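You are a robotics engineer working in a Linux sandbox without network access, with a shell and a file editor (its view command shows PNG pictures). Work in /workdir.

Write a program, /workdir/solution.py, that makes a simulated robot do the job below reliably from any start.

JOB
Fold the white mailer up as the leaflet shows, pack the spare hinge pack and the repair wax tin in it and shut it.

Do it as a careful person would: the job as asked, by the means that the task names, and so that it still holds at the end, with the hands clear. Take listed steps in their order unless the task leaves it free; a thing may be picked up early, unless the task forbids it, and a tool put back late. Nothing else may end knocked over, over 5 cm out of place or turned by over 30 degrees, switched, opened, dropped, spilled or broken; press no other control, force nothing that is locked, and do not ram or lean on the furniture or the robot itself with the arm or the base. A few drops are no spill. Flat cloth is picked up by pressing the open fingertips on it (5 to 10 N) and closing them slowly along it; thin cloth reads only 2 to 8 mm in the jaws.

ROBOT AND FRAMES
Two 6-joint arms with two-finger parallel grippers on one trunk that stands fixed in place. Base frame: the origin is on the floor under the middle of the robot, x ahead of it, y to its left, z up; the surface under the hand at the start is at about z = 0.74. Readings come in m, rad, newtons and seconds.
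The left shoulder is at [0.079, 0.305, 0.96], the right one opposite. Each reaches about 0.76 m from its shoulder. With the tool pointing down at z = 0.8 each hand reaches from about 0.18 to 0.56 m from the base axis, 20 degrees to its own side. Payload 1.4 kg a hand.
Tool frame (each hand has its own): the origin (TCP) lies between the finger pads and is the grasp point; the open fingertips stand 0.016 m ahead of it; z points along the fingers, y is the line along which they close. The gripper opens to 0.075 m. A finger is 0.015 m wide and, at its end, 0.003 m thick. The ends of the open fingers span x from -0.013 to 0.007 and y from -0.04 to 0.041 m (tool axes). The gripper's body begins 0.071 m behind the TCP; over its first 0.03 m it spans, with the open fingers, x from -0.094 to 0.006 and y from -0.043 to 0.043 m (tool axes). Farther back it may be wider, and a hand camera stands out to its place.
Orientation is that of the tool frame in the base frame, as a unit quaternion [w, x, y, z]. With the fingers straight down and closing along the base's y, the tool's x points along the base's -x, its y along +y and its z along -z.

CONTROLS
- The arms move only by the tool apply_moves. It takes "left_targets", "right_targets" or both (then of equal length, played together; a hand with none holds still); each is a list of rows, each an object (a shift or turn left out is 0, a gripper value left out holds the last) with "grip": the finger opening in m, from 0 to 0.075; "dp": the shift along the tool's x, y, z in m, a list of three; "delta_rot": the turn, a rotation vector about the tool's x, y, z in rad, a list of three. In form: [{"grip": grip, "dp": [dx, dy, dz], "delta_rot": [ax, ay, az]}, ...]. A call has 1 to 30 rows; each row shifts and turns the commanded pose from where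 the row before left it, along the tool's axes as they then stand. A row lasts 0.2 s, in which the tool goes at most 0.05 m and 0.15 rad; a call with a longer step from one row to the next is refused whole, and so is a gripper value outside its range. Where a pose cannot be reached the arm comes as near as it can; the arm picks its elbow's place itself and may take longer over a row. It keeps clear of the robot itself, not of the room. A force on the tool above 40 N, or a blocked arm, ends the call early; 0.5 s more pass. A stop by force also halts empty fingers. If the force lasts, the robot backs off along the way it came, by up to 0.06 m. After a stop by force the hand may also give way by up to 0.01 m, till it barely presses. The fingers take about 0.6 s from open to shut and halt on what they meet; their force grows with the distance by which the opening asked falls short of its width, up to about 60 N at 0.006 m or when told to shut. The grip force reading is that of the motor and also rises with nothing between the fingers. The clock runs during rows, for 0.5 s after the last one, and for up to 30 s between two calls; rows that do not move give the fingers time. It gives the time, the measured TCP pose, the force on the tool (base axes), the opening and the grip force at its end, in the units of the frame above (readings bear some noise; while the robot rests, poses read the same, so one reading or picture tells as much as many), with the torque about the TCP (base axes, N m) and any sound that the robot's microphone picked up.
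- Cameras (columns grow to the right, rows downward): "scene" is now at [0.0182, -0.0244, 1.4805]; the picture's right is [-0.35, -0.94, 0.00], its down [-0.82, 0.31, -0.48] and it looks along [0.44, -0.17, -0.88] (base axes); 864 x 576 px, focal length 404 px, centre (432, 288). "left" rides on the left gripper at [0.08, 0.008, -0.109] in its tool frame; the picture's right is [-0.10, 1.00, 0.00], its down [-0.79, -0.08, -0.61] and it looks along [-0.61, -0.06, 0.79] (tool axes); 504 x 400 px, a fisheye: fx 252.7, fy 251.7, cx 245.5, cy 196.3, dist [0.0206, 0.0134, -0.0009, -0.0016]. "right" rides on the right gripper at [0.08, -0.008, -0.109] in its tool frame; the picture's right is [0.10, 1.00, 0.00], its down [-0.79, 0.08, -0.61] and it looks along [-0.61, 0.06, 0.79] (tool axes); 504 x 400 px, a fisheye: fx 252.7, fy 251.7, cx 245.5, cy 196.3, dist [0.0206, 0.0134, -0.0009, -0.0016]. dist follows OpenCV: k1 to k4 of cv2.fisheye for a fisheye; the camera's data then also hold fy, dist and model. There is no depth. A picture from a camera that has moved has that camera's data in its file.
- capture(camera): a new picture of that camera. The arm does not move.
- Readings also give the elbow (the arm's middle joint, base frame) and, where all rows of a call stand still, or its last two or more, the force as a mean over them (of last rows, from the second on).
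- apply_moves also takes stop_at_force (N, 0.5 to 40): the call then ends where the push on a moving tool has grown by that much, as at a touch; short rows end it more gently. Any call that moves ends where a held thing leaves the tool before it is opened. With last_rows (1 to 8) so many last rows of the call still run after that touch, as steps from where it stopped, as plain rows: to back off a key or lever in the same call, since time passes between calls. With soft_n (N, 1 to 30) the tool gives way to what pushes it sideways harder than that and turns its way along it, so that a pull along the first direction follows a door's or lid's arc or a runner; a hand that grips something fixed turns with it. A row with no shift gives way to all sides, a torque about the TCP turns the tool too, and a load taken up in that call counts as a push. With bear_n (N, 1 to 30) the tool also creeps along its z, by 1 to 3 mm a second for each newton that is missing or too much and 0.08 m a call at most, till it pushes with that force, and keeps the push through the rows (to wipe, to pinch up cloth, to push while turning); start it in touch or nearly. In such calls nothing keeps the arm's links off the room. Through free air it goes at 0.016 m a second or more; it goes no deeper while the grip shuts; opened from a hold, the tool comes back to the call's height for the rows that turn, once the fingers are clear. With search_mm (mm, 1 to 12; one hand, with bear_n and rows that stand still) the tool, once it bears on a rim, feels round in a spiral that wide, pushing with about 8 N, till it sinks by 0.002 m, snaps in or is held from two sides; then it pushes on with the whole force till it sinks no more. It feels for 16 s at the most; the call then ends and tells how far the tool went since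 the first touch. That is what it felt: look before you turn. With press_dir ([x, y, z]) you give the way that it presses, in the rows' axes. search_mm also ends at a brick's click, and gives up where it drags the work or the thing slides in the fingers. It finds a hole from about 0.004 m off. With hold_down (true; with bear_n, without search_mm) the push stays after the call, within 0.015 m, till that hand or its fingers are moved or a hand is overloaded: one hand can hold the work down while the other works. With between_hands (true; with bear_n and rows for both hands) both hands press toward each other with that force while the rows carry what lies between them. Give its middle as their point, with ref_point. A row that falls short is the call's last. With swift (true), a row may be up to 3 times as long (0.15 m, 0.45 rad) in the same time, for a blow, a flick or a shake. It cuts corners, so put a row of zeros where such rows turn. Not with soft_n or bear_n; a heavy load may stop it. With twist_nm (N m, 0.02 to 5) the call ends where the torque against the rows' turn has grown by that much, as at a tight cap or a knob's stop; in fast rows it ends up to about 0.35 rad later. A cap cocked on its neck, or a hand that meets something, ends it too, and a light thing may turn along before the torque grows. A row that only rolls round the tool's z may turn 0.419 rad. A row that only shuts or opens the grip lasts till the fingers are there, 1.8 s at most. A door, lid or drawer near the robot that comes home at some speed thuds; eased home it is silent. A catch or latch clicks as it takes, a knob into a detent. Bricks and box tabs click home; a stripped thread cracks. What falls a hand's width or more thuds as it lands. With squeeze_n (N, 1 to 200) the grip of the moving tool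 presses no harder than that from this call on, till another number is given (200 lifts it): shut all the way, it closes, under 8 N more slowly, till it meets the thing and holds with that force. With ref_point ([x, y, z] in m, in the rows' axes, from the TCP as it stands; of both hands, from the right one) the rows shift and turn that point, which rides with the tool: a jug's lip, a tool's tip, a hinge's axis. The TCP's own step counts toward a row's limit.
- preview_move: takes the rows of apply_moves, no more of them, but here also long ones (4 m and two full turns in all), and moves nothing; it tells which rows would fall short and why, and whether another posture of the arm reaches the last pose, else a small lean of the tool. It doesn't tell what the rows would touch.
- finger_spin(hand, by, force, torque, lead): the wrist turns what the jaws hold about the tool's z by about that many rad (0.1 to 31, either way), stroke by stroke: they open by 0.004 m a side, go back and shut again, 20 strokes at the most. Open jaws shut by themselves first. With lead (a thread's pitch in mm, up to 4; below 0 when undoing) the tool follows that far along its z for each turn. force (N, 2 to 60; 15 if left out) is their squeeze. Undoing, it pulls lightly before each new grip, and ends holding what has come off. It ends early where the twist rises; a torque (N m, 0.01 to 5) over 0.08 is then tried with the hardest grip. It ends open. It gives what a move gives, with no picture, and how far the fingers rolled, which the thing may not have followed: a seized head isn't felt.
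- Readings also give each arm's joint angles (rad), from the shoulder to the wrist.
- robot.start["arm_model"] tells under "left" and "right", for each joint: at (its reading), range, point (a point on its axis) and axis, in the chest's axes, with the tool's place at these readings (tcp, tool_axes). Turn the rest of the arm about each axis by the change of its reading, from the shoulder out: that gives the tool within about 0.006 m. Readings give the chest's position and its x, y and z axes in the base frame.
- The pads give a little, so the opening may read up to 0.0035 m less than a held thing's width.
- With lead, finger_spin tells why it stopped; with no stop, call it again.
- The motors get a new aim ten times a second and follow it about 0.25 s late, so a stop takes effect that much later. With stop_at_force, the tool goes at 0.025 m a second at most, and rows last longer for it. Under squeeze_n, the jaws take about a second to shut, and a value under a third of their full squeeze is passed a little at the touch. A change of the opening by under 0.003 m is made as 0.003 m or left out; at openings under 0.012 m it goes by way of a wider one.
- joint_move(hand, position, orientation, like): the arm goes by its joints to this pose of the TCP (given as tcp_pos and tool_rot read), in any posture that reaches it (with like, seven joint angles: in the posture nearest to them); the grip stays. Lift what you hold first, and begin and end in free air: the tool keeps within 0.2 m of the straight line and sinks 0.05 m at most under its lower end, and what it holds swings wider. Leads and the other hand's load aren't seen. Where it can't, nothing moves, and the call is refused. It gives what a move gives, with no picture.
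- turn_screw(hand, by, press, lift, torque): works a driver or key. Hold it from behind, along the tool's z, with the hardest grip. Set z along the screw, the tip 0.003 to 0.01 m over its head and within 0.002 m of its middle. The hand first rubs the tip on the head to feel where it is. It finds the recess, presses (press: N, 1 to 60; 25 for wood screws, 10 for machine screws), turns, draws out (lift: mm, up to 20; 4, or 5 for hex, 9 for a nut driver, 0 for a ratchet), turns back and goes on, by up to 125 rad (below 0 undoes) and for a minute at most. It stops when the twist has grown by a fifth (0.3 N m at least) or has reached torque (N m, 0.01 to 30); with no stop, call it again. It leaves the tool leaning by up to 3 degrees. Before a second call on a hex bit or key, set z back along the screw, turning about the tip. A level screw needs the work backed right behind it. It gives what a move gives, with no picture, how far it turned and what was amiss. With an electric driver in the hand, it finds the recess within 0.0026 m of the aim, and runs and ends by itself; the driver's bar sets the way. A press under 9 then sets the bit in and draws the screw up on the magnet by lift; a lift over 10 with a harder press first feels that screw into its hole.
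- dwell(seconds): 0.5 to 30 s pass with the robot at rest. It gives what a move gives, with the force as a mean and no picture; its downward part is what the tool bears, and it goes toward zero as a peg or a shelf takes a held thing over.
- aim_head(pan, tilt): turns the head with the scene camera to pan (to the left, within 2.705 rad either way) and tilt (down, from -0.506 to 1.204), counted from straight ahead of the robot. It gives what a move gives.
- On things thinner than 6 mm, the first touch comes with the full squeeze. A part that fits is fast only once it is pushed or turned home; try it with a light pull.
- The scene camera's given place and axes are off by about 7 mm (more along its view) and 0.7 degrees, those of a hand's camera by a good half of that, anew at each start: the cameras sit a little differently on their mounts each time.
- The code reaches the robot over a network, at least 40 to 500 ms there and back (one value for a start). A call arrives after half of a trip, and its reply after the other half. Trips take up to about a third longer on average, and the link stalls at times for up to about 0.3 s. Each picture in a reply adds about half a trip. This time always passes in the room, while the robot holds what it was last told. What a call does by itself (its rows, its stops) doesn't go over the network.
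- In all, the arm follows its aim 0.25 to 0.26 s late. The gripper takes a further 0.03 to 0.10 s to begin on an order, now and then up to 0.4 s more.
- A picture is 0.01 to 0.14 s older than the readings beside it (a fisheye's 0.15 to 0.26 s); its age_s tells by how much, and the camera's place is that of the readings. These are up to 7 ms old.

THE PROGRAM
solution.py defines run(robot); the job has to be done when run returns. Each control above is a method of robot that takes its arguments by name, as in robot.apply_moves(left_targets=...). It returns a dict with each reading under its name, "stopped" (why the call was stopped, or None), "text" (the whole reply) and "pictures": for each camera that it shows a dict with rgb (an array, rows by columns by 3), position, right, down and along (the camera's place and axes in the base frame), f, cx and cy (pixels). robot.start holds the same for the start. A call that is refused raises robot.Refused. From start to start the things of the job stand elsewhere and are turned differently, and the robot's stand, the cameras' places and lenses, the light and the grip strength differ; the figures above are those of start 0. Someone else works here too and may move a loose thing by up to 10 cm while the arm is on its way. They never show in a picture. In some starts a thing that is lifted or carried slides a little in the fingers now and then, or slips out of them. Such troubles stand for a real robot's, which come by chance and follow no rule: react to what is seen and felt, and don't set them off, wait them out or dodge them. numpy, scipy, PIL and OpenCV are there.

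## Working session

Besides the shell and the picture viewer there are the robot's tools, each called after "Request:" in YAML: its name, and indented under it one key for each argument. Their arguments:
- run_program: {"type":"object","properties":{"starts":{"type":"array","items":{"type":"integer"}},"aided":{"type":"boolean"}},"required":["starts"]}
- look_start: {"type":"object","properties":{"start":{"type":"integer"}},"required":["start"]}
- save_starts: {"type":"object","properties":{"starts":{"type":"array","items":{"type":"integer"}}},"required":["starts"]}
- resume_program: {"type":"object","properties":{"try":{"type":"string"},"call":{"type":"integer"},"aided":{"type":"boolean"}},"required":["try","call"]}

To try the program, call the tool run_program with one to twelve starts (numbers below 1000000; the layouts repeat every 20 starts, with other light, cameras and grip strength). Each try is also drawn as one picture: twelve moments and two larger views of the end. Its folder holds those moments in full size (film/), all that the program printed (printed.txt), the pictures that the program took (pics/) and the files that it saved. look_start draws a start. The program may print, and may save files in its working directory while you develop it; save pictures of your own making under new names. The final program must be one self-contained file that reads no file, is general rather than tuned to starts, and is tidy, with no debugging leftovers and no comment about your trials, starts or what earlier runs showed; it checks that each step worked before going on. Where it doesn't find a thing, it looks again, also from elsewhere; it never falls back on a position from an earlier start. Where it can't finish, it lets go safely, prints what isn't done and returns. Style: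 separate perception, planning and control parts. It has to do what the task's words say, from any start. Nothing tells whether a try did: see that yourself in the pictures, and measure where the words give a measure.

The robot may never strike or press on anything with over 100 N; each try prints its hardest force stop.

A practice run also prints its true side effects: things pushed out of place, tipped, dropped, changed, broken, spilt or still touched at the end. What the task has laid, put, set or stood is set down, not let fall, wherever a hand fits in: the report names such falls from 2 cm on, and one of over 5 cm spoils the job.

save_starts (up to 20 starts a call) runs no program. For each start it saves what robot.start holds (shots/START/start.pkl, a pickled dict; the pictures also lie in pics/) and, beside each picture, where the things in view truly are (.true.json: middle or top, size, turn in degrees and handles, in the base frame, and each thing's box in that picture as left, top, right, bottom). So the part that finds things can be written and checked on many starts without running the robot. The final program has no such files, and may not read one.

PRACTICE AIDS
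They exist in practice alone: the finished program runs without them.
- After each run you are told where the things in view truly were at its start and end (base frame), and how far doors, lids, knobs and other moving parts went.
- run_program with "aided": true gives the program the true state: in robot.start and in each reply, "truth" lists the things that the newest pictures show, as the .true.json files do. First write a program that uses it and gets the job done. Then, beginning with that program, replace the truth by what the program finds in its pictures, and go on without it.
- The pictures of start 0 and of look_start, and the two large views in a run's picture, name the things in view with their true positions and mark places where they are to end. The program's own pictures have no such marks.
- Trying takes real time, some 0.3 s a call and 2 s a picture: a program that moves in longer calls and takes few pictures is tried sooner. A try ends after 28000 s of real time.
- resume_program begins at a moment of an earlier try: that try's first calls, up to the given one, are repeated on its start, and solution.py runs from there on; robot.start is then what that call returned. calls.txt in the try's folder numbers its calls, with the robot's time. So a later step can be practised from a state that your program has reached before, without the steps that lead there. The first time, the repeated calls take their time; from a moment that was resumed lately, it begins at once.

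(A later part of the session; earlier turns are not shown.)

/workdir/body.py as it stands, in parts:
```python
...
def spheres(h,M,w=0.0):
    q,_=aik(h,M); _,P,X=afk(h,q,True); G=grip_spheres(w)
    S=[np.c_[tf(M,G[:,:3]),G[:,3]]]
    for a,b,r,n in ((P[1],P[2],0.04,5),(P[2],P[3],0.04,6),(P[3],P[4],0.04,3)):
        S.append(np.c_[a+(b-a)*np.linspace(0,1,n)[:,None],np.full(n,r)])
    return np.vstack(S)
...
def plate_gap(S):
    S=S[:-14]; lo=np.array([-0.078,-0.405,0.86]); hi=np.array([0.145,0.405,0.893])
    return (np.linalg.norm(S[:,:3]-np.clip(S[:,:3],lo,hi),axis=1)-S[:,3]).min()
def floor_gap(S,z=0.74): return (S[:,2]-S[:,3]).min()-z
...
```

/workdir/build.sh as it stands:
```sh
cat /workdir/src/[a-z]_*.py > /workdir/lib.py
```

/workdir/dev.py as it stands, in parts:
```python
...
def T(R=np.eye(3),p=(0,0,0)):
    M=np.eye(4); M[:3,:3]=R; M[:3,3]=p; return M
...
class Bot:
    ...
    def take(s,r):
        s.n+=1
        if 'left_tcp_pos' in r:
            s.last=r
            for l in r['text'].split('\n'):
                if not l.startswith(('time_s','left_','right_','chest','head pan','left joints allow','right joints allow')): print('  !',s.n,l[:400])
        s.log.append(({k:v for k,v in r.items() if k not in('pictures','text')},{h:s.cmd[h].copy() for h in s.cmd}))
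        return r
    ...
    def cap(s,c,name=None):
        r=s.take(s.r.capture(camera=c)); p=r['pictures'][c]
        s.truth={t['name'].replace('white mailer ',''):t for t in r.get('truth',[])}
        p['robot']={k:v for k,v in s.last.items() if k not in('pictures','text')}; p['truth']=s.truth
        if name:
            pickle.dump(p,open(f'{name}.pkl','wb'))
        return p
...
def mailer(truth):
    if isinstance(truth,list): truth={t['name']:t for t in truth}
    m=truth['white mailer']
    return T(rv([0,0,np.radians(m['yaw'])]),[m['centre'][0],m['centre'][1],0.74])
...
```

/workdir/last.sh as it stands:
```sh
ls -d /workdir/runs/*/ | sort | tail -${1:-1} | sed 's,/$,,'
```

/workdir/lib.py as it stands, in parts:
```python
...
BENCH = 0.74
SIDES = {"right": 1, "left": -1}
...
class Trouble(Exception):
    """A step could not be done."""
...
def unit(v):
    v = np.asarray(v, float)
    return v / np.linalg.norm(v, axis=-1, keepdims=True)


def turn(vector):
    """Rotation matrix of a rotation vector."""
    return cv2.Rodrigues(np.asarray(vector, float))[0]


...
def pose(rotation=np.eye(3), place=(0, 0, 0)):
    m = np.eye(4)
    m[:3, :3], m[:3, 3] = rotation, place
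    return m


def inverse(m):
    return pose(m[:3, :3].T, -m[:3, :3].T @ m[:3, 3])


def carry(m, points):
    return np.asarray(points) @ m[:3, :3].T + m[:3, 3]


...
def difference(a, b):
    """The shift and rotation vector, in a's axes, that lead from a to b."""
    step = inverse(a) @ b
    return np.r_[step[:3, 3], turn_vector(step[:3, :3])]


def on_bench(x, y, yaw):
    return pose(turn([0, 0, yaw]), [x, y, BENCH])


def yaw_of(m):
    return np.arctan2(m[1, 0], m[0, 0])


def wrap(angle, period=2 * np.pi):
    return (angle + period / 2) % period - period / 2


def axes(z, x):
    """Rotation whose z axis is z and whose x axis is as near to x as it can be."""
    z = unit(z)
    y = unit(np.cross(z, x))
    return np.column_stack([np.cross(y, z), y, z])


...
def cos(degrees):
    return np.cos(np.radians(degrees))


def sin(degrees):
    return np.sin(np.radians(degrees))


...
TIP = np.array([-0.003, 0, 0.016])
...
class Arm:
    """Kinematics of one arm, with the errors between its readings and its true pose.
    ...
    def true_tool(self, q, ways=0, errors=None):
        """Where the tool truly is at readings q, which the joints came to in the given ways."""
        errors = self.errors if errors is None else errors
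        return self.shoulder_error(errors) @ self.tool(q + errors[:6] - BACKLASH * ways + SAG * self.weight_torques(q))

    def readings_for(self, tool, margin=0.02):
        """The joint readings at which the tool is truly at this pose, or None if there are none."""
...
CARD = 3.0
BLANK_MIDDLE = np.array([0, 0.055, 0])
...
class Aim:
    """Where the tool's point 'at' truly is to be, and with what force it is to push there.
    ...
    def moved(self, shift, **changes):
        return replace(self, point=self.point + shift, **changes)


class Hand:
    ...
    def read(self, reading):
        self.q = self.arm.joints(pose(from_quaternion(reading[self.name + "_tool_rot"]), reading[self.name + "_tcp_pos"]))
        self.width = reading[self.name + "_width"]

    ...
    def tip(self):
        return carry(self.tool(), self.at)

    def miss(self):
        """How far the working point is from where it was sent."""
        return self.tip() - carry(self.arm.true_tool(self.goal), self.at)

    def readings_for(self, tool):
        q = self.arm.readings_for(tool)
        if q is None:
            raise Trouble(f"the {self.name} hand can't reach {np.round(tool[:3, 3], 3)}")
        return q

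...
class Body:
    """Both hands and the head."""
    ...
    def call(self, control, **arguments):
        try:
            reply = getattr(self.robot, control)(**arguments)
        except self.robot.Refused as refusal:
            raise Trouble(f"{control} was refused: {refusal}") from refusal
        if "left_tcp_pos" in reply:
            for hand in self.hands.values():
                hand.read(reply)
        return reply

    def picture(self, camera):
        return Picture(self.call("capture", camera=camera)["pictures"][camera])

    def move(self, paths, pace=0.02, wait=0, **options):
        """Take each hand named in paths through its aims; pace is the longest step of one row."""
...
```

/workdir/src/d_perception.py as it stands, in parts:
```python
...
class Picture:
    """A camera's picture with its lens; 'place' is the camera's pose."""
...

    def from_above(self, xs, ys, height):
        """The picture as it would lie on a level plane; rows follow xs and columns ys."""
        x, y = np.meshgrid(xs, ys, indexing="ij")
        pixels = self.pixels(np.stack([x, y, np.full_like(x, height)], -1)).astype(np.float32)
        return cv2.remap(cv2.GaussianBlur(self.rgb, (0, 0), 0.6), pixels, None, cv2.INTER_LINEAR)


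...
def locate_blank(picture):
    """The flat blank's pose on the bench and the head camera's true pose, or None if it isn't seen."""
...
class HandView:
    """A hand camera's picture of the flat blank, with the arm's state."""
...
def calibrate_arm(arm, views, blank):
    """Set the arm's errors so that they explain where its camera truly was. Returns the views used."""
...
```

```bash
cd /workdir && cat >> src/d_perception.py <<'EOF'
@dataclass
class Thing:
    """A thing to be packed: its size (m), its colour's channel and how much that stands out."""
    name: str
    hand: str
    size: tuple
    channel: int
    contrast: float


PACK = Thing("spare hinge pack", "left", (0.100, 0.052, 0.021), 2, 0.22)
TIN = Thing("repair wax tin", "right", (0.052, 0.052, 0.019), 0, 0.55)


def find_thing(picture, thing, floor=BENCH, near=None):
    """Pose of the middle of the thing's underside, x along its length, or None if it isn't wholly seen."""
    cell = 0.001
    low, high = ((0.12, -0.75), (0.85, 0.75)) if near is None else (near[:2] - 0.16, near[:2] + 0.16)
    xs, ys = (np.arange(a, b, cell) for a, b in zip(low, high))
    colour = picture.from_above(xs, ys, floor + thing.size[2] / 2).astype(np.float32)
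    level = np.log(colour / picture.tint() + 12)
    excess = level[..., thing.channel] - np.delete(level, thing.channel, axis=2).max(axis=2)
    mask = cv2.morphologyEx((excess > thing.contrast).astype(np.uint8), cv2.MORPH_OPEN, np.ones((3, 3)))
    mask = cv2.morphologyEx(mask, cv2.MORPH_CLOSE, cv2.getStructuringElement(cv2.MORPH_ELLIPSE, (9, 9)))
    best = None
    for contour in cv2.findContours(mask, cv2.RETR_EXTERNAL, cv2.CHAIN_APPROX_SIMPLE)[0]:
        hull = cv2.convexHull(contour)
        (column, row), (a, b), angle = cv2.minAreaRect(hull)
        spare = np.array([max(a, b), min(a, b)]) * cell - thing.size[:2]
        if np.all((spare > -0.008) & (spare < 0.03)) and (best is None or cv2.contourArea(contour) > best[0]):
            yaw = np.radians(90 - angle if a > b else -angle)
            best = cv2.contourArea(contour), pose(turn([0, 0, yaw]), [xs[0] + row * cell, ys[0] + column * cell, floor])
    return best and best[1]


EOF
python - <<'EOF'
import re
s=open('/workdir/src/d_perception.py').read()
s=s.replace('''    def from_above(self''','''    def tint(self):
        """The light's colour, judged from the bright, nearly grey parts of the picture."""
        rgb = self.rgb[::3, ::3].reshape(-1, 3).astype(float) + 1
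        grey = rgb[(rgb.min(axis=1) > 0.72 * rgb.max(axis=1)) & (rgb.max(axis=1) < 250) & (rgb.min(axis=1) > 70)]
        return np.median(grey / grey.mean(axis=1, keepdims=True), axis=0) if len(grey) > 200 else np.ones(3)

    def from_above(self''')
open('/workdir/src/d_perception.py','w').write(s)
EOF
sh build.sh; cat > tmp/t.py <<'EOF'
import sys; sys.path.insert(0,'/workdir')
import dev, pickle, time, json
from lib import *
for n in range(20):
    s=pickle.load(open(f'shots/{n}/start.pkl','rb')); p=Picture(s['pictures']['scene']); B,C=locate_blank(p); m={t['name']:t for t in json.load(open(f'shots/{n}/pics/000_scene.true.json'))['things']}
    Bt=dev.mailer(m); p.place=Bt@inverse(B)@C; o=[]
    for t in (PACK,TIN):
        f=find_thing(p,t); o.append(None if f is None else (np.round((f[:2,3]-m[t.name]['centre'][:2])*1e3).tolist(),round(wrap(np.degrees(yaw_of(f))-m[t.name]['yaw'],180)) if t is PACK else ''))
    print(n,np.round(p.tint(),2),o)
EOF
python tmp/t.py
```

```text
0 [1.08 1.01 0.91] [([-4.0, 2.0], 0), ([-1.0, 3.0], '')]
1 [1.05 1.   0.95] [([-0.0, 1.0], 0), ([-0.0, 4.0], '')]
2 [1.05 1.   0.95] [([2.0, 3.0], 0), ([-6.0, -0.0], '')]
3 [1.   1.01 0.99] [([0.0, 2.0], 0), ([-2.0, -2.0], '')]
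4 [1.06 1.   0.94] [([-2.0, -0.0], 1), ([2.0, 3.0], '')]
5 [1.03 1.02 0.96] [([4.0, 2.0], -2), ([-8.0, 3.0], '')]
6 [1.08 1.   0.92] [([2.0, -1.0], 0), ([-8.0, 3.0], '')]
7 [0.98 1.01 1.01] [([-2.0, 1.0], 0), None]
8 [1.02 1.01 0.96] [([-1.0, 1.0], 0), ([2.0, 3.0], '')]
9 [1.04 1.01 0.96] [None, ([-8.0, 1.0], '')]
10 [1.04 0.99 0.97] [([1.0, 3.0], -1), ([-1.0, -4.0], '')]
11 [1.06 1.02 0.93] [([-1.0, 2.0], 0), ([4.0, -1.0], '')]
12 [1.02 0.99 0.99] [([1.0, 3.0], 0), ([-1.0, -3.0], '')]
13 [1.03 1.   0.96] [([-1.0, -0.0], -1), ([1.0, -2.0], '')]
14 [1.09 1.   0.91] [([-1.0, 1.0], 1), ([-1.0, 1.0], '')]
15 [1.04 1.02 0.93] [([2.0, 1.0], 1), None]
16 [1.01 1.01 0.98] [([3.0, 0.0], -1), ([-1.0, -1.0], '')]
17 [1.11 0.98 0.91] [([2.0, 3.0], 0), ([-1.0, 2.0], '')]
18 [1.1  1.02 0.88] [([-1.0, 4.0], 0), ([0.0, -3.0], '')]
19 [1.01 1.01 0.98] [([-2.0, 4.0], 1), ([2.0, -3.0], '')]
```

```bash
cd /workdir && cat > tmp/t.py <<'EOF'
import sys; sys.path.insert(0,'/workdir')
import dev, pickle, time, json
from lib import *
R=[[],[],[],[]]
for n in (2,5,6,7,9,15,0,17):
    s=pickle.load(open(f'shots/{n}/start.pkl','rb')); p=Picture(s['pictures']['scene']); B,C=locate_blank(p); m={t['name']:t for t in json.load(open(f'shots/{n}/pics/000_scene.true.json'))['things']}
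    Bt=dev.mailer(m); p.place=Bt@inverse(B)@C
    for k,t in enumerate((TIN,PACK)):
        c=m[t.name]['centre']; im=p.from_above(np.arange(-.075,.075,.001)[:150]+c[0],np.arange(-.075,.075,.001)[:150]+c[1],0.75)
        l=np.log(im/p.tint()+12); e=l[...,t.channel]-np.delete(l,t.channel,axis=2).max(axis=2)
        R[2*k].append(im[:,:,::-1]); R[2*k+1].append(cv2.applyColorMap(np.clip(e*255,0,255).astype(np.uint8),cv2.COLORMAP_JET))
cv2.imwrite('tmp/a.png',np.vstack([np.hstack(r) for r in R]))
EOF
python tmp/t.py
```

```text
(no output)
```

View /workdir/tmp/a.png

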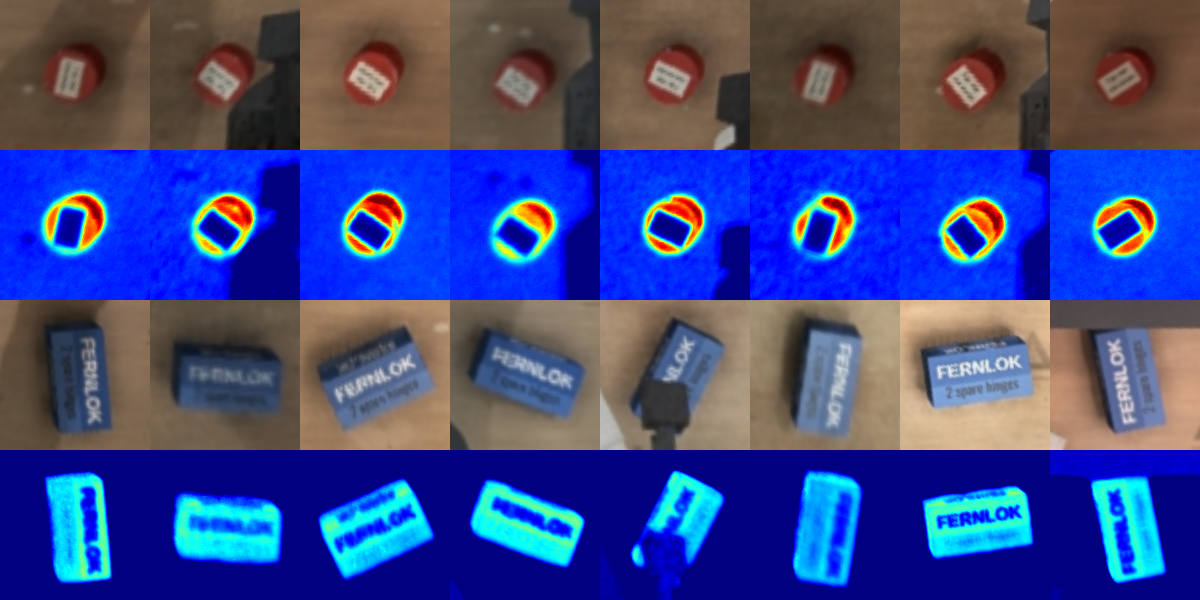

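```bash
cd /workdir && python - <<'EOF'
s=open('/workdir/src/d_perception.py').read()
a=s.index('    mask = cv2.morphologyEx((excess > thing.contrast)')
s=s[:a]+'''    mask = cv2.morphologyEx((excess > thing.contrast).astype(np.uint8), cv2.MORPH_OPEN, np.ones((3, 3)))
    # A label may cut the colour into pieces.
    count, blobs = cv2.connectedComponents(cv2.dilate(mask, np.ones((25, 25))))
    best = (0.05 * thing.contrast * np.prod(thing.size[:2]) / cell ** 2, None)
    for blob in range(1, count):
        inside = (blobs == blob) & (mask > 0)
        strength = np.clip(excess[inside] - 1.3 * thing.contrast, 0, None).sum()
        (column, row), (a, b), angle = cv2.minAreaRect(cv2.findNonZero(inside.astype(np.uint8)))
        spare = np.array([max(a, b), min(a, b)]) * cell - thing.size[:2]
        if strength > best[0] and np.all((spare > -0.008) & (spare < 0.035)):
            yaw = np.radians(90 - angle if a > b else -angle)
            best = strength, pose(turn([0, 0, yaw]), [xs[0] + row * cell, ys[0] + column * cell, floor])
    return best[1]


'''
s=s.replace('2, 0.22)','2, 0.15)').replace('0, 0.55)','0, 0.42)')
open('/workdir/src/d_perception.py','w').write(s)
EOF
cat > src/f_planning.py <<'EOF'
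# ------------------------------------------------------------------ planning

WORK_PLACE = on_bench(0.355, 0, -np.pi / 2)
TURNING_SPOT = np.array([0.39, 0, BENCH])
UP = np.array([0, 0, 1.0])
PARKED = (-1.25, 0, 1.9, 1.2, 1.57, 0)
LOOKOUTS = ((0.0, 0.9, 1.4, 1.3, 1.0, 1.1), (0.0, 0.3, 2.5, 0.1, 0.7, 1.7), (1.0, 0.9, 1.2, 1.3, 1.4, 0.5),
            (0.4, 0.5, 2.1, 1.1, 0.9, -1.7), (0.1, 0.8, 1.2, 1.0, 0.9, -1.3), (0.9, 0.3, 2.4, -0.1, 2.2, -1.0),
            (0.4, 0.1, 2.5, -0.2, 2.1, -0.2), (1.0, 0.7, 1.8, -0.1, 2.3, 1.4))


class Site:
    """Makes aims from millimetres and directions in the mailer's frame; the left side's are mirrored."""

    def __init__(self, mailer, side="right"):
        self.mailer, self.mirror = mailer, np.array([SIDES[side], 1, 1])

    def way(self, vector):
        return self.mailer[:3, :3] @ (self.mirror * vector)

    def point(self, millimetres):
        return self.mailer[:3, 3] + self.way(millimetres) / 1000

    def local(self, point):
        return carry(inverse(self.mailer), point) * self.mirror * 1000

    def aim(self, point, along, camera, push=(0, 0, 0), grip=None, finger=None, free=False):
        """The fingertips point 'along' with the camera toward 'camera'.

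        With 'finger', the point is the inner edge of the open fingertip that lies that way.
        """
        rotation, at = axes(self.way(along), self.way(camera)), TIP.copy()
        if finger is not None:
            at[1] = np.sign(rotation[:, 1] @ self.way(finger)) * grip / 2
        return Aim(self.point(point), rotation, at, self.way(push), grip, free)


def posture(arm, q, grip=0.0):
    tool = arm.true_tool(np.array(q))
    return Aim(carry(tool, TIP), tool[:3, :3], grip=grip, free=True)


def from_above(arm, point, hover=0.045):
    """An aim for the shut fingers at a point, leaning outward no more than the reach demands."""
    out = unit((point - arm.shoulder) * [1, 1, 0])
    for lean in range(0, 55, 5):
        rotation = axes(out * sin(lean) - UP * cos(lean), -out if lean < 30 else np.cross(out, UP) * arm.sign)
        aim = Aim(point, rotation, grip=0.0)
        if all(arm.readings_for(aim.moved(UP * z).tool, 0.1) is not None for z in (0, hover)):
            return aim
    raise Trouble(f"{np.round(point, 3)} is out of reach")


def drag_path(aims, force, hover=0.04):
    """Come down on the first aim, press through all of them and lift off the last."""
    press = -UP * force
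    return ([aims[0].moved(UP * hover, free=True), aims[0].moved(UP * 0.008)],
            [aims[0]] + [replace(aim, push=press) for aim in aims] + [aims[-1], aims[-1].moved(UP * hover)])


def turning_stroke(blank):
    """Fingertip aims of both hands that slide and turn the flat blank toward the work place."""
    middle, off = carry(blank, BLANK_MIDDLE), wrap(yaw_of(WORK_PLACE) - yaw_of(blank))
    swing = np.clip(off, -1.1, 1.1)
    target = carry(WORK_PLACE, BLANK_MIDDLE) if abs(off) < 0.7 else TURNING_SPOT
    paths = {}
    for name, s in SIDES.items():
        rotation = axes([0.12, 0.4 * s, -1], [-1, -0.3 * s, 0])
        paths[name] = [Aim(middle + (target - middle) * u + turn(UP * swing * (u - 0.5)) @ [0, -0.105 * s, CARD / 1000],
                           rotation, grip=0.0) for u in np.linspace(0, 1, 7)]
    return paths


EOF
cat > src/g_job.py <<'EOF'
# ----------------------------------------------------------------------- job

class Job:
    def __init__(self, robot):
        self.body = Body(robot)
        self.hands = self.body.hands
        self.head = None
        self.mailer = None

    # Looking

    def park(self, *names):
        self.body.move({name: posture(self.hands[name].arm, PARKED, None) for name in names or SIDES}, pace=0.045)

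    def look(self):
        picture = self.body.picture("scene")
        if self.head is not None:
            picture.place = self.head
        return picture

    def find_blank(self):
        for _ in range(2):
            found = locate_blank(self.look())
            if found:
                self.mailer = found[0]
                return found[1]
            self.park()
        raise Trouble("the flat mailer isn't in sight")

    def survey(self):
        """Use the flat blank as a gauge for the head camera and for both arms."""
        for _ in range(3):
            self.head = self.find_blank()
            blank, good = self.mailer, True
            for name, hand in self.hands.items():
                views = []
                for q in LOOKOUTS:
                    self.body.move({name: posture(hand.arm, q)}, pace=0.045, wait=2)
                    views.append(HandView(self.body.picture(name), hand.q, hand.ways))
                self.park(name)
                good &= calibrate_arm(hand.arm, views, blank) >= 5
            self.find_blank()
            if good and np.abs(difference(blank, self.mailer)).max() < 0.004:
                return
        raise Trouble("the arms could not be gauged against the flat mailer")

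    def find(self, thing):
        for _ in range(2):
            found = find_thing(self.look(), thing)
            if found is not None:
                return found
            self.park()
        raise Trouble(f"the {thing.name} isn't in sight")

    # Making room

    def drag(self, paths, force):
        come, go = zip(*(drag_path(aims, force) for aims in paths.values()))
        self.body.move(dict(zip(paths, come)), pace=0.04)
        self.body.move(dict(zip(paths, go)), pace=0.012)
        self.park(*paths)

    def set_aside(self, thing):
        """Slide a thing out of the blank's way, to where its hand can take it later."""
        arm = self.hands[thing.hand].arm
        spot = np.array([0.41, -0.43 * arm.sign, BENCH])
        for _ in range(4):
            place = self.find(thing)[:3, 3]
            if np.abs(place - spot).max() < 0.035:
                return
            self.drag({thing.hand: [from_above(arm, place + (spot - place) * u + UP * thing.size[2])
                                    for u in (0, 1)]}, 5)
        raise Trouble(f"the {thing.name} could not be moved aside")

    def square_blank(self):
        """Slide and turn the flat blank until it lies before the robot with its lid pointing away."""
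        for _ in range(9):
            self.find_blank()
            off, middle = difference(WORK_PLACE, self.mailer), carry(self.mailer, BLANK_MIDDLE)
            if np.abs(off[:2]).max() < 0.008 and abs(off[5]) < 0.045:
                return
            if np.linalg.norm(middle - TURNING_SPOT) > 0.06:
                name = "right" if middle[1] < 0 else "left"
                self.drag({name: [from_above(self.hands[name].arm, p + UP * CARD / 1000)
                                  for p in (middle, TURNING_SPOT)]}, 6)
            else:
                self.drag(turning_stroke(self.mailer), 5)
        raise Trouble("the flat mailer could not be brought into place")

    def prepare(self):
        self.body.call("aim_head", pan=0, tilt=1.1)
        self.park()
        self.survey()
        first = self.mailer
        for thing in (PACK, TIN):
            self.set_aside(thing)
        self.square_blank()
        if np.linalg.norm(carry(first, BLANK_MIDDLE) - carry(self.mailer, BLANK_MIDDLE)) > 0.1:
            self.survey()

EOF
cat > hx.py <<'EOF'
"""dev harness: truth, logs, checkpoints"""
import pickle, sys, traceback, time, os
import lib
from lib import *
np.set_printoptions(precision=3,suppress=True,linewidth=220)
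S=dict(n=0,truth={},log=[],shots=0,save=False,job=None)
_call=Body.call
def call(self,control,**kw):
    r=_call(self,control,**kw); S['n']+=1
    if 'truth' in r and control=='capture': S['truth'].update({t['name'].replace('white mailer ',''):dict(t,n=S['n']) for t in r['truth']})
    if control=='capture':
        S['shot']=d=r['pictures'][kw['camera']]
        if S['save']: save(f"{S['n']:03d}{kw['camera'][0]}")
    if 'left_tcp_pos' in r:
        S['last']=r
        for l in r['text'].split('\n'):
            if l.strip() and not l.startswith(('time_s','left_','right_','chest','head pan','left joints allow','right joints allow')): print('  !',S['n'],l[:300])
    return r
Body.call=call
def save(name):
    j=S['job']; d=dict(S['shot'],truth=dict(S['truth']),n=S['n'],head=j.head,mailer=j.mailer,hands=pickle.dumps(j.hands),angles=dict(getattr(j,'angles',{})))
    pickle.dump(d,open(name+'.pkl','wb'))
SHORT={'front wall':'F','back wall':'B','lid':'L','tuck flap':'T'}
for s in ('left','right'):
    for k,v in (('front ear','fe'),('back ear','be'),('outer wall','o'),('wall top','t'),('inner wall','i'),('lid wing','w')): SHORT[s+' '+k]=s[0]+v
def angles(): return ' '.join(f"{v}={S['truth'][k]['now']:.0f}{'' if S['truth'][k]['n']>=S['n']-2 else '?'}" for k,v in SHORT.items() if k in S['truth'] and abs(S['truth'][k]['now'])>0.5)
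def st(job,tag='',cap=True,name=None,cam='scene'):
    if cap: job.body.picture(cam)
    if name: save(name)
    m=S['truth'].get('white mailer'); site=Site(job.mailer); o=''
    for h,hand in job.hands.items():
        if np.abs(hand.goal-PARKED).max()>0.2: o+=f" {h[0].upper()}{np.round(site.local(hand.tip())).astype(int).tolist()}m{np.round(job.mailer[:3,:3].T@hand.miss()*1000).astype(int).tolist()}".replace(', ',',')+(f'w{hand.width*1000:.1f}' if hand.grip>0 or hand.width>.001 else '')
    print(S['n'],tag,o,'|',angles() if cap else '',(f"@{m['centre'][0]*1000:.0f},{m['centre'][1]*1000:.0f},{m['centre'][2]*1000:.0f},{m['yaw']:.0f}"+(f" tilt{m['tilt']}" if m.get('tilt') else '')) if m and cap else '')
def ckpt(job,name):
    r=job.body.robot; job.body.robot=None; pickle.dump((job,S['n'],S['truth']),open(f'ck_{name}.pkl','wb')); job.body.robot=r; print('CKPT',name,S['n'])
def load(robot,run,name):
    job,S['n'],S['truth']=pickle.load(open(f'/workdir/runs/{run}/ck_{name}.pkl','rb')); job.body.robot=robot; S['job']=job; return job
def new(robot):
    S['job']=Job(robot); return S['job']
def guard(f):
    def run(robot):
        try: f(robot)
        except Trouble as e: print('TROUBLE',S['n'],e,[x.name+':'+str(x.lineno) for x in traceback.extract_tb(e.__traceback__)][1:-1])
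        except Exception: traceback.print_exc(file=sys.stdout)
        print(' '*3000)
    return run
EOF
sh build.sh; cat > solution.py <<'EOF'
import sys; sys.path.insert(0,'/workdir')
from hx import *
@guard
def run(robot):
    job=new(robot); d=Job.drag
    def drag(self,paths,force):
        d(self,paths,force); st(self,'drag '+','.join(paths)); print('   ',[S['truth'][t.name]['centre'] for t in (PACK,TIN)])
    Job.drag=drag
    job.prepare(); st(job,'ready',name='ready'); ckpt(job,'flat')
    print(job.mailer[:2,3],np.degrees(yaw_of(job.mailer)),[np.round(h.arm.errors*1e3).astype(int) for h in job.hands.values()])
EOF
cat > tmp/t.py <<'EOF'
import sys; sys.path.insert(0,'/workdir')
import dev, pickle, time, json, body
from lib import *
np.set_printoptions(precision=3,suppress=True,linewidth=220)
for n in range(20):
    s=pickle.load(open(f'shots/{n}/start.pkl','rb')); p=Picture(s['pictures']['scene']); B,C=locate_blank(p); m={t['name']:t for t in json.load(open(f'shots/{n}/pics/000_scene.true.json'))['things']}
    Bt=dev.mailer(m); p.place=Bt@inverse(B)@C; o=[]
    for t in (PACK,TIN):
        f=find_thing(p,t); o.append(None if f is None else (np.round((f[:2,3]-m[t.name]['centre'][:2])*1e3).astype(int).tolist()))
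        a=from_above(Arm(t.hand),np.array(m[t.name]['centre'])+UP*.01); o.append((round(np.degrees(np.arccos(-a.rotation[2,2]))),round(body.floor_gap(body.spheres(t.hand,a.tool)[30:])*1e3)))
    print(n,o,end='; ')
print()
for yaw in (-2.8,-0.3):
  for dx,dy in ((0,0),(.06,0),(-.06,0),(0,.06),(.04,.04)):
    P=turning_stroke(on_bench(.39+dx,dy,yaw)@pose(place=-BLANK_MIDDLE)); o=[]
    for i in (0,3,6):
        Sp={h:body.spheres(h,P[h][i].tool) for h in P}
        o+=[round(body.gap(*Sp.values())*1e3),round(min(body.plate_gap(body.spheres(h,P[h][i].moved(UP*.04).tool)) for h in P)*1e3),all(Arm(h).readings_for(P[h][i].moved(UP*.04).tool,.1) is not None for h in P)]
    print(yaw,dx,dy,o)
EOF
python tmp/t.py
```

```text
0 [[-4, 3], (0, 98), [4, -3], (0, 97)]; 1 [[0, 1], (0, 98), [1, 3], (10, 97)]; 2 [[2, 3], (0, 98), [-4, -1], (0, 97)]; 3 [[0, 2], (0, 98), [1, -2], (0, 97)]; 4 [[-1, 0], (0, 98), [2, 2], (0, 97)]; 5 [[3, 2], (15, 97), [-1, -3], (0, 97)]; 6 [[2, -1], (30, 71), [-2, -2], (5, 97)]; 7 [[-2, 1], (0, 98), [4, -2], (0, 97)]; 8 [[0, 1], (0, 98), [3, 1], (0, 97)]; 9 [[2, 1], (0, 98), [-1, -2], (0, 97)]; 10 [[1, 3], (0, 98), [0, -5], (0, 97)]; 11 [[-1, 2], (0, 98), [4, -1], (0, 97)]; 12 [[1, 3], (0, 98), [0, -1], (0, 97)]; 13 [[0, 0], (0, 98), [2, -3], (5, 97)]; 14 [[-1, 1], (0, 98), [1, -2], (0, 97)]; 15 [[3, 1], (10, 98), [-3, 0], (10, 97)]; 16 [[3, 0], (0, 98), [-1, -1], (0, 97)]; 17 [[2, 3], (0, 98), [0, -1], (0, 97)]; 18 [[-1, 4], (0, 98), [3, -3], (0, 97)]; 19 [[-3, 4], (0, 98), [3, -3], (0, 97)]; 
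-2.8 0 0 [152, 61, True, 162, 116, True, 152, 61, True]
-2.8 0.06 0 [152, 121, True, 162, 146, True, 152, 61, True]
-2.8 -0.06 0 [152, 1, True, 162, 86, True, 152, 61, True]
-2.8 0 0.06 [152, 61, True, 162, 116, True, 152, 61, True]
-2.8 0.04 0.04 [152, 101, True, 162, 136, True, 152, 61, True]
-0.3 0 0 [152, 61, True, 162, 116, True, 152, 61, True]
-0.3 0.06 0 [152, 121, True, 162, 146, True, 152, 61, True]
-0.3 -0.06 0 [152, 1, True, 162, 86, True, 152, 61, True]
-0.3 0 0.06 [152, 61, True, 162, 116, True, 152, 61, True]
-0.3 0.04 0.04 [152, 101, True, 162, 136, True, 152, 61, True]
```

```bash
cd /workdir && sed -i 's/\[-1, -0.3 \* s, 0\]/[-1, -1.2 * s, 0]/' src/f_planning.py && sh build.sh && python tmp/t.py | tail -10 | head -5
```

```text
-2.8 0 0 [121, 91, True, 107, 146, True, 121, 91, True]
-2.8 0.06 0 [121, 151, True, 107, 176, True, 121, 91, True]
-2.8 -0.06 0 [121, 31, True, 107, 116, True, 121, 91, True]
-2.8 0 0.06 [121, 91, True, 107, 146, True, 121, 91, True]
-2.8 0.04 0.04 [121, 131, True, 107, 166, True, 121, 91, True]
```

Request:
run_program:
  starts: [11,13]
  aided: true

```text
start 11: the program ran to its end; ended at 274 s after 95 calls; force stops 0; side effects: none; picture: runs/015_start11/film.png
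truly, at the start (base frame, m): white mailer middle [0.395, 0.06, 0.741], turned -97.0 degrees; spare hinge pack middle [0.352, 0.373, 0.75], turned -128.0 degrees; white mailer inside top [0.399, 0.06, 0.743], turned -97.0 degrees; repair wax tin middle [0.491, -0.223, 0.749], turned -63.0 degrees; white mailer left front ear middle [0.315, 0.207, 0.741], turned to -0.0 degrees (shut 90.0, open 0.0); white mailer front wall middle [0.297, 0.073, 0.741], turned to 0.0 degrees (shut 90.0, open 0.0); white mailer left outer wall middle [0.413, 0.2, 0.741], turned to 0.0 degrees (shut 90.0, open 0.0); white mailer left wall top middle [0.418, 0.236, 0.741], turned to 0.0 degrees (shut 90.0, open 0.0); white mailer left inner wall middle [0.422, 0.271, 0.741], turned to 0.0 degrees (shut 90.0, open 0.0); white mailer left back ear middle [0.509, 0.181, 0.741], turned to 0.0 degrees (shut 90.0, open 0.0); white mailer right front ear middle [0.28, -0.061, 0.741], turned to -0.0 degrees (shut 90.0, open 0.0); white mailer back wall middle [0.493, 0.048, 0.741], turned to -0.0 degrees (shut 90.0, open 0.0); white mailer right outer wall middle [0.376, -0.079, 0.741], turned to 0.0 degrees (shut 90.0, open 0.0); white mailer right inner wall middle [0.367, -0.15, 0.741], turned to 0.0 degrees (shut 90.0, open 0.0); white mailer right wall top middle [0.372, -0.115, 0.741], turned to 0.0 degrees (shut 90.0, open 0.0); white mailer right back ear middle [0.474, -0.086, 0.741], turned to 0.0 degrees (shut 90.0, open 0.0)
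truly, at the end (base frame, m): white mailer middle [0.364, 0.006, 0.742], turned -94.0 degrees; spare hinge pack middle [0.395, 0.416, 0.75], turned -123.0 degrees; white mailer inside top [0.368, 0.006, 0.743], turned -94.0 degrees; repair wax tin middle [0.41, -0.434, 0.749], turned -94.0 degrees; white mailer right inner wall middle [0.35, -0.206, 0.742], turned to 0.0 degrees (shut 90.0, open 0.0)
truly, parts that move: white mailer left front ear turns from 90 (shut) to 0 (open) degrees: -0 at the start, -0 to -0 on the way, 0 at the end; white mailer front wall turns from 90 (shut) to 0 (open) degrees: 0 at the start, 0 to 0 on the way, 0 at the end; white mailer left outer wall turns from 90 (shut) to 0 (open) degrees: 0 at the start, 0 to 0 on the way, 0 at the end; white mailer left wall top turns from 90 (shut) to 0 (open) degrees: 0 at the start, 0 to 0 on the way, 0 at the end; white mailer left inner wall turns from 90 (shut) to 0 (open) degrees: 0 at the start, 0 to 0 on the way, 0 at the end; white mailer left back ear turns from 90 (shut) to 0 (open) degrees: 0 at the start, 0 to 0 on the way, 0 at the end; white mailer right front ear turns from 90 (shut) to 0 (open) degrees: -0 at the start, -0 to -0 on the way, 0 at the end; white mailer back wall turns from 90 (shut) to 0 (open) degrees: -0 at the start, -0 to -0 on the way, -0 at the end

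start 13: the program ran to its end; ended at 258 s after 95 calls; force stops 0; side effects: none; picture: runs/015_start13/film.png
truly, at the start (base frame, m): white mailer middle [0.469, -0.043, 0.741], turned 52.0 degrees; spare hinge pack middle [0.49, 0.465, 0.75], turned 46.0 degrees; white mailer inside top [0.466, -0.04, 0.743], turned 52.0 degrees; repair wax tin middle [0.55, -0.351, 0.749], turned -79.0 degrees; white mailer left inner wall middle [0.338, -0.21, 0.741], turned to 0.0 degrees (shut 90.0, open 0.0); white mailer right lid wing middle [0.388, 0.175, 0.741], turned to 0.0 degrees (shut 90.0, open 0.0); white mailer tuck flap middle [0.241, 0.136, 0.741], turned to -0.0 degrees (shut 90.0, open 0.0); white mailer left front ear middle [0.463, -0.209, 0.741], turned to -0.0 degrees (shut 90.0, open 0.0); white mailer left wall top middle [0.36, -0.182, 0.741], turned to 0.0 degrees (shut 90.0, open 0.0); white mailer left outer wall middle [0.382, -0.154, 0.741], turned to 0.0 degrees (shut 90.0, open 0.0)
truly, at the end (base frame, m): white mailer middle [0.413, -0.053, 0.742], turned -35.0 degrees; spare hinge pack middle [0.432, 0.444, 0.75], turned 45.0 degrees; white mailer inside top [0.416, -0.05, 0.743], turned -35.0 degrees; repair wax tin middle [0.418, -0.427, 0.749], turned -92.0 degrees
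truly, parts that move: white mailer left inner wall turns from 90 (shut) to 0 (open) degrees: 0 at the start, 0 to 0 on the way, 0 at the end; white mailer right lid wing turns from 90 (shut) to 0 (open) degrees: 0 at the start, 0 to 0.1 on the way, 0.1 at the end; white mailer tuck flap turns from 90 (shut) to 0 (open) degrees: -0 at the start, -0 to -0 on the way, 0 at the end; white mailer left front ear turns from 90 (shut) to 0 (open) degrees: -0 at the start, -0 to -0 on the way, 0 at the end; white mailer left wall top turns from 90 (shut) to 0 (open) degrees: 0 at the start, 0 to 0 on the way, 0 at the end; white mailer left outer wall turns from 90 (shut) to 0 (open) degrees: 0 at the start, 0 to 0 on the way, 0 at the end; white mailer left back ear turns from 90 (shut) to 0 (open) degrees: 0 at the start, 0 to 0.1 on the way, 0.1 at the end; white mailer front wall turns from 90 (shut) to 0 (open) degrees: 0 at the start, 0 to 0 on the way, 0 at the end
```

```bash
cd /workdir && for s in 11 13; do tr -s ' ' < runs/015_start$s/printed.txt; done
```

```text
43 drag left | @395,60,741,-97
 [[0.395, 0.416, 0.75], [0.491, -0.223, 0.749]]
49 drag right | @395,60,741,-97
 [[0.395, 0.416, 0.75], [0.41, -0.434, 0.749]]
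55 drag left | @369,33,742,-97
 [[0.395, 0.416, 0.75], [0.41, -0.434, 0.749]]
60 drag right,left | @365,16,742,-95
 [[0.395, 0.416, 0.75], [0.41, -0.434, 0.749]]
65 drag right,left | @365,11,742,-95
 [[0.395, 0.416, 0.75], [0.41, -0.434, 0.749]]
70 drag right,left | @364,9,742,-94
 [[0.395, 0.416, 0.75], [0.41, -0.434, 0.749]]
75 drag right,left | @364,7,742,-94
 [[0.395, 0.416, 0.75], [0.41, -0.434, 0.749]]
80 drag right,left | @364,7,742,-94
 [[0.395, 0.416, 0.75], [0.41, -0.434, 0.749]]
85 drag right,left | @364,6,742,-94
 [[0.395, 0.416, 0.75], [0.41, -0.434, 0.749]]
90 drag right,left | @364,6,742,-94
 [[0.395, 0.416, 0.75], [0.41, -0.434, 0.749]]
95 drag right,left | @364,6,742,-94
 [[0.395, 0.416, 0.75], [0.41, -0.434, 0.749]]
TROUBLE 95 the flat mailer could not be brought into place ['run:9', 'prepare:806']
 
43 drag left | @469,-43,741,52
 [[0.432, 0.444, 0.75], [0.55, -0.351, 0.749]]
49 drag right | @469,-43,741,52
 [[0.432, 0.444, 0.75], [0.418, -0.427, 0.749]]
55 drag right,left | @469,-52,741,39
 [[0.432, 0.444, 0.75], [0.418, -0.427, 0.749]]
60 drag right,left | @469,-57,742,29
 [[0.432, 0.444, 0.75], [0.418, -0.427, 0.749]]
65 drag right,left | @467,-58,742,21
 [[0.432, 0.444, 0.75], [0.418, -0.427, 0.749]]
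70 drag right,left | @463,-59,742,13
 [[0.432, 0.444, 0.75], [0.418, -0.427, 0.749]]
75 drag right,left | @455,-61,742,4
 [[0.432, 0.444, 0.75], [0.418, -0.427, 0.749]]
80 drag right,left | @449,-59,742,-5
 [[0.432, 0.444, 0.75], [0.418, -0.427, 0.749]]
85 drag right,left | @437,-58,742,-14
 [[0.432, 0.444, 0.75], [0.418, -0.427, 0.749]]
90 drag right,left | @426,-54,742,-24
 [[0.432, 0.444, 0.75], [0.418, -0.427, 0.749]]
95 drag right,left | @413,-53,742,-35
 [[0.432, 0.444, 0.75], [0.418, -0.427, 0.749]]
TROUBLE 95 the flat mailer could not be brought into place ['run:9', 'prepare:806']
 
```

```bash
cd /workdir && cat > solution.py <<'EOF'
import sys; sys.path.insert(0,'/workdir')
from hx import *
@guard
def run(robot):
    job=new(robot); b=job.body
    b.call("aim_head", pan=0, tilt=1.1); job.park(); job.survey(); st(job,'surveyed'); ckpt(job,'surveyed')
    def test(tag,paths,force):
        B0=job.mailer; come,go=zip(*(drag_path(a,force) for a in paths.values())); P=lambda L: dict(zip(paths,L))
        b.move(P(come),pace=0.04); b.move(P([g[:2] for g in go]),pace=0.01,wait=2)
        p0={h:job.hands[h].tip() for h in paths}; F0={h:np.round(S['last'][h+'_wrist_force'],1) for h in paths}
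        b.move(P([g[2:-2] for g in go]),pace=0.012,wait=2)
        p1={h:job.hands[h].tip() for h in paths}; F1={h:np.round(S['last'][h+'_wrist_force'],1) for h in paths}
        b.move(P([g[-2:] for g in go]),pace=0.012); job.park(*paths); job.find_blank(); D=job.mailer@inverse(B0)
        print(tag,force,'yaw',round(np.degrees(yaw_of(D)),1))
        for h in paths: print('   ',h,'z',np.round((p0[h][2]-BENCH)*1e3,1),'asked',np.round((paths[h][-1].point-paths[h][0].point)[:2]*1e3),'tip',np.round((p1[h]-p0[h])*1e3),'card',np.round((carry(D,p0[h])-p0[h])[:2]*1e3),F0[h],F1[h])
    for f,d,lean,g in ((2,1,0,0),(4,-1,0,0),(8,1,0,0),(14,-1,0,0),(6,1,0.4,0),(6,-1,0,0.07),(6,1,-0.3,0.0)):
        s=Site(job.mailer); test(('one',lean,g),{'right':[s.aim([x,55,3],[-lean,0,-1],[0,-1,0],grip=g) for x in (0,-70*d)]},f)
    for f,d in ((5,1),(9,-1)):
        P={}
        for h in SIDES:
            s=Site(job.mailer,h); P[h]=[s.aim([215*cos(a),215*sin(a)*SIDES[h]*d,3],[0,0,-1],[0.5,-1,0],grip=0) for a in (0,5,10,15,20)]
        test('two',P,f)
EOF
```

```text
(no output)
```

Request:
run_program:
  starts: [10]
  aided: true

```text
start 10: the program ran to its end; ended at 239 s after 93 calls; force stops 0; side effects: none; picture: runs/016_start10/film.png
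truly, at the start (base frame, m): white mailer middle [0.377, -0.113, 0.741], turned -81.0 degrees; spare hinge pack middle [0.267, 0.236, 0.75], turned -94.0 degrees; white mailer inside top [0.381, -0.112, 0.743], turned -81.0 degrees; repair wax tin middle [0.395, -0.543, 0.749], turned -162.0 degrees; white mailer right inner wall middle [0.411, -0.322, 0.741], turned to 0.0 degrees (shut 90.0, open 0.0); white mailer right front ear middle [0.302, -0.262, 0.741], turned to -0.0 degrees (shut 90.0, open 0.0); white mailer right wall top middle [0.405, -0.288, 0.741], turned to 0.0 degrees (shut 90.0, open 0.0); white mailer right outer wall middle [0.399, -0.252, 0.741], turned to 0.0 degrees (shut 90.0, open 0.0); white mailer right back ear middle [0.495, -0.231, 0.741], turned to 0.0 degrees (shut 90.0, open 0.0); white mailer front wall middle [0.279, -0.129, 0.741], turned to 0.0 degrees (shut 90.0, open 0.0); white mailer back wall middle [0.475, -0.097, 0.741], turned to -0.0 degrees (shut 90.0, open 0.0); white mailer right lid wing middle [0.591, -0.201, 0.741], turned to 0.0 degrees (shut 90.0, open 0.0); white mailer left inner wall middle [0.343, 0.097, 0.741], turned to 0.0 degrees (shut 90.0, open 0.0); white mailer left wall top middle [0.349, 0.062, 0.741], turned to 0.0 degrees (shut 90.0, open 0.0); white mailer left front ear middle [0.259, 0.005, 0.741], turned to -0.0 degrees (shut 90.0, open 0.0); white mailer lid middle [0.571, -0.082, 0.741], turned to 0.0 degrees (shut 90.0, open 0.0)
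truly, at the end (base frame, m): white mailer middle [0.387, -0.094, 0.742], turned -81.0 degrees; spare hinge pack middle [0.267, 0.236, 0.75], turned -94.0 degrees; white mailer inside top [0.391, -0.093, 0.743], turned -81.0 degrees; repair wax tin middle [0.395, -0.543, 0.749], turned -162.0 degrees; white mailer right front ear middle [0.312, -0.243, 0.742], turned to 0.0 degrees (shut 90.0, open 0.0); white mailer right inner wall middle [0.421, -0.303, 0.742], turned to 0.0 degrees (shut 90.0, open 0.0); white mailer right wall top middle [0.415, -0.268, 0.742], turned to -0.0 degrees (shut 90.0, open 0.0)
truly, parts that move: white mailer right inner wall turns from 90 (shut) to 0 (open) degrees: 0 at the start, 0 to 0 on the way, 0 at the end; white mailer right front ear turns from 90 (shut) to 0 (open) degrees: -0 at the start, -0 to -0 on the way, 0 at the end; white mailer right wall top turns from 90 (shut) to 0 (open) degrees: 0 at the start, 0 to 0 on the way, -0 at the end; white mailer right outer wall turns from 90 (shut) to 0 (open) degrees: 0 at the start, 0 to 0 on the way, 0 at the end; white mailer right back ear turns from 90 (shut) to 0 (open) degrees: 0 at the start, 0 to 0 on the way, 0 at the end; white mailer front wall turns from 90 (shut) to 0 (open) degrees: 0 at the start, 0 to 0 on the way, 0 at the end; white mailer back wall turns from 90 (shut) to 0 (open) degrees: -0 at the start, -0 to -0 on the way, -0 at the end; white mailer right lid wing turns from 90 (shut) to 0 (open) degrees: 0 at the start, 0 to 0 on the way, 0 at the end
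```

```bash
cd /workdir && cat > p.sh <<'EOF'
for d in $(./last.sh ${1:-1}); do echo "== $d"; tr -s ' ' < $d/printed.txt; done
EOF
sh p.sh
```

```text
== /workdir/runs/016_start10
39 surveyed | @377,-113,741,-81
CKPT surveyed 39
('one', 0, 0) 2 yaw -0.1
 right z 1.9 asked [-12. 69.] tip [-7. 60. 1.] card [-2. 14.] [2.2 0. 6.7] [-4.3 -4.6 1.7]
('one', 0, 0) 4 yaw 0.5
 right z 1.9 asked [ 12. -69.] tip [ 16. -63. 0.] card [ 6. -29.] [-0.6 -0.9 8. ] [4.2 3.4 2.6]
('one', 0, 0) 8 yaw -0.3
 right z 1.6 asked [-12. 69.] tip [-8. 46. -0.] card [-7. 33.] [ 1.1 -0.2 12.9] [-3.9 -7.2 9.1]
('one', 0, 0) 14 yaw 0.7
 right z 0.8 asked [ 12. -69.] tip [ 11. -39. -0.] card [ 11. -41.] [ 1. 1.2 17.9] [ 1.8 6.4 10.8]
('one', 0.4, 0) 6 yaw -0.7
 right z 1.9 asked [-13. 69.] tip [-3. 48. 1.] card [-3. 38.] [-0.6 -1.8 9.1] [-4.5 -6. 9.6]
('one', 0, 0.07) 6 yaw 0.6
 right z 1.9 asked [ 12. -69.] tip [ 14. -63. 0.] card [ 4. -32.] [ 2.6 1.4 10.9] [4.5 5. 4.1]
('one', -0.3, 0.0) 6 yaw -0.2
 right z 1.5 asked [-12. 69.] tip [-10. 53. 0.] card [-7. 36.] [1.8 1.6 9.1] [-4.7 -6.9 5.1]
two 5 yaw 10.2
 right z 1.9 asked [70. 26.] tip [51. 14. -0.] card [41. 8.] [-0.9 0.5 8.2] [-7.6 -2.8 4.9]
 left z 3.6 asked [-70. -26.] tip [-52. -25. 0.] card [-33. -12.] [-0.3 0. 10.7] [ 4.9 -1.2 3.6]
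two 9 yaw -10.7
 right z 1.0 asked [-73. -13.] tip [-46. -10. 1.] card [-34. -7.] [ 1.9 0.1 13.2] [5.7 2.7 4.3]
 left z 3.4 asked [73. 13.] tip [43. 12. -0.] card [43. 14.] [-1. 0.2 13.3] [-7.7 -1.2 10.8]
 
```

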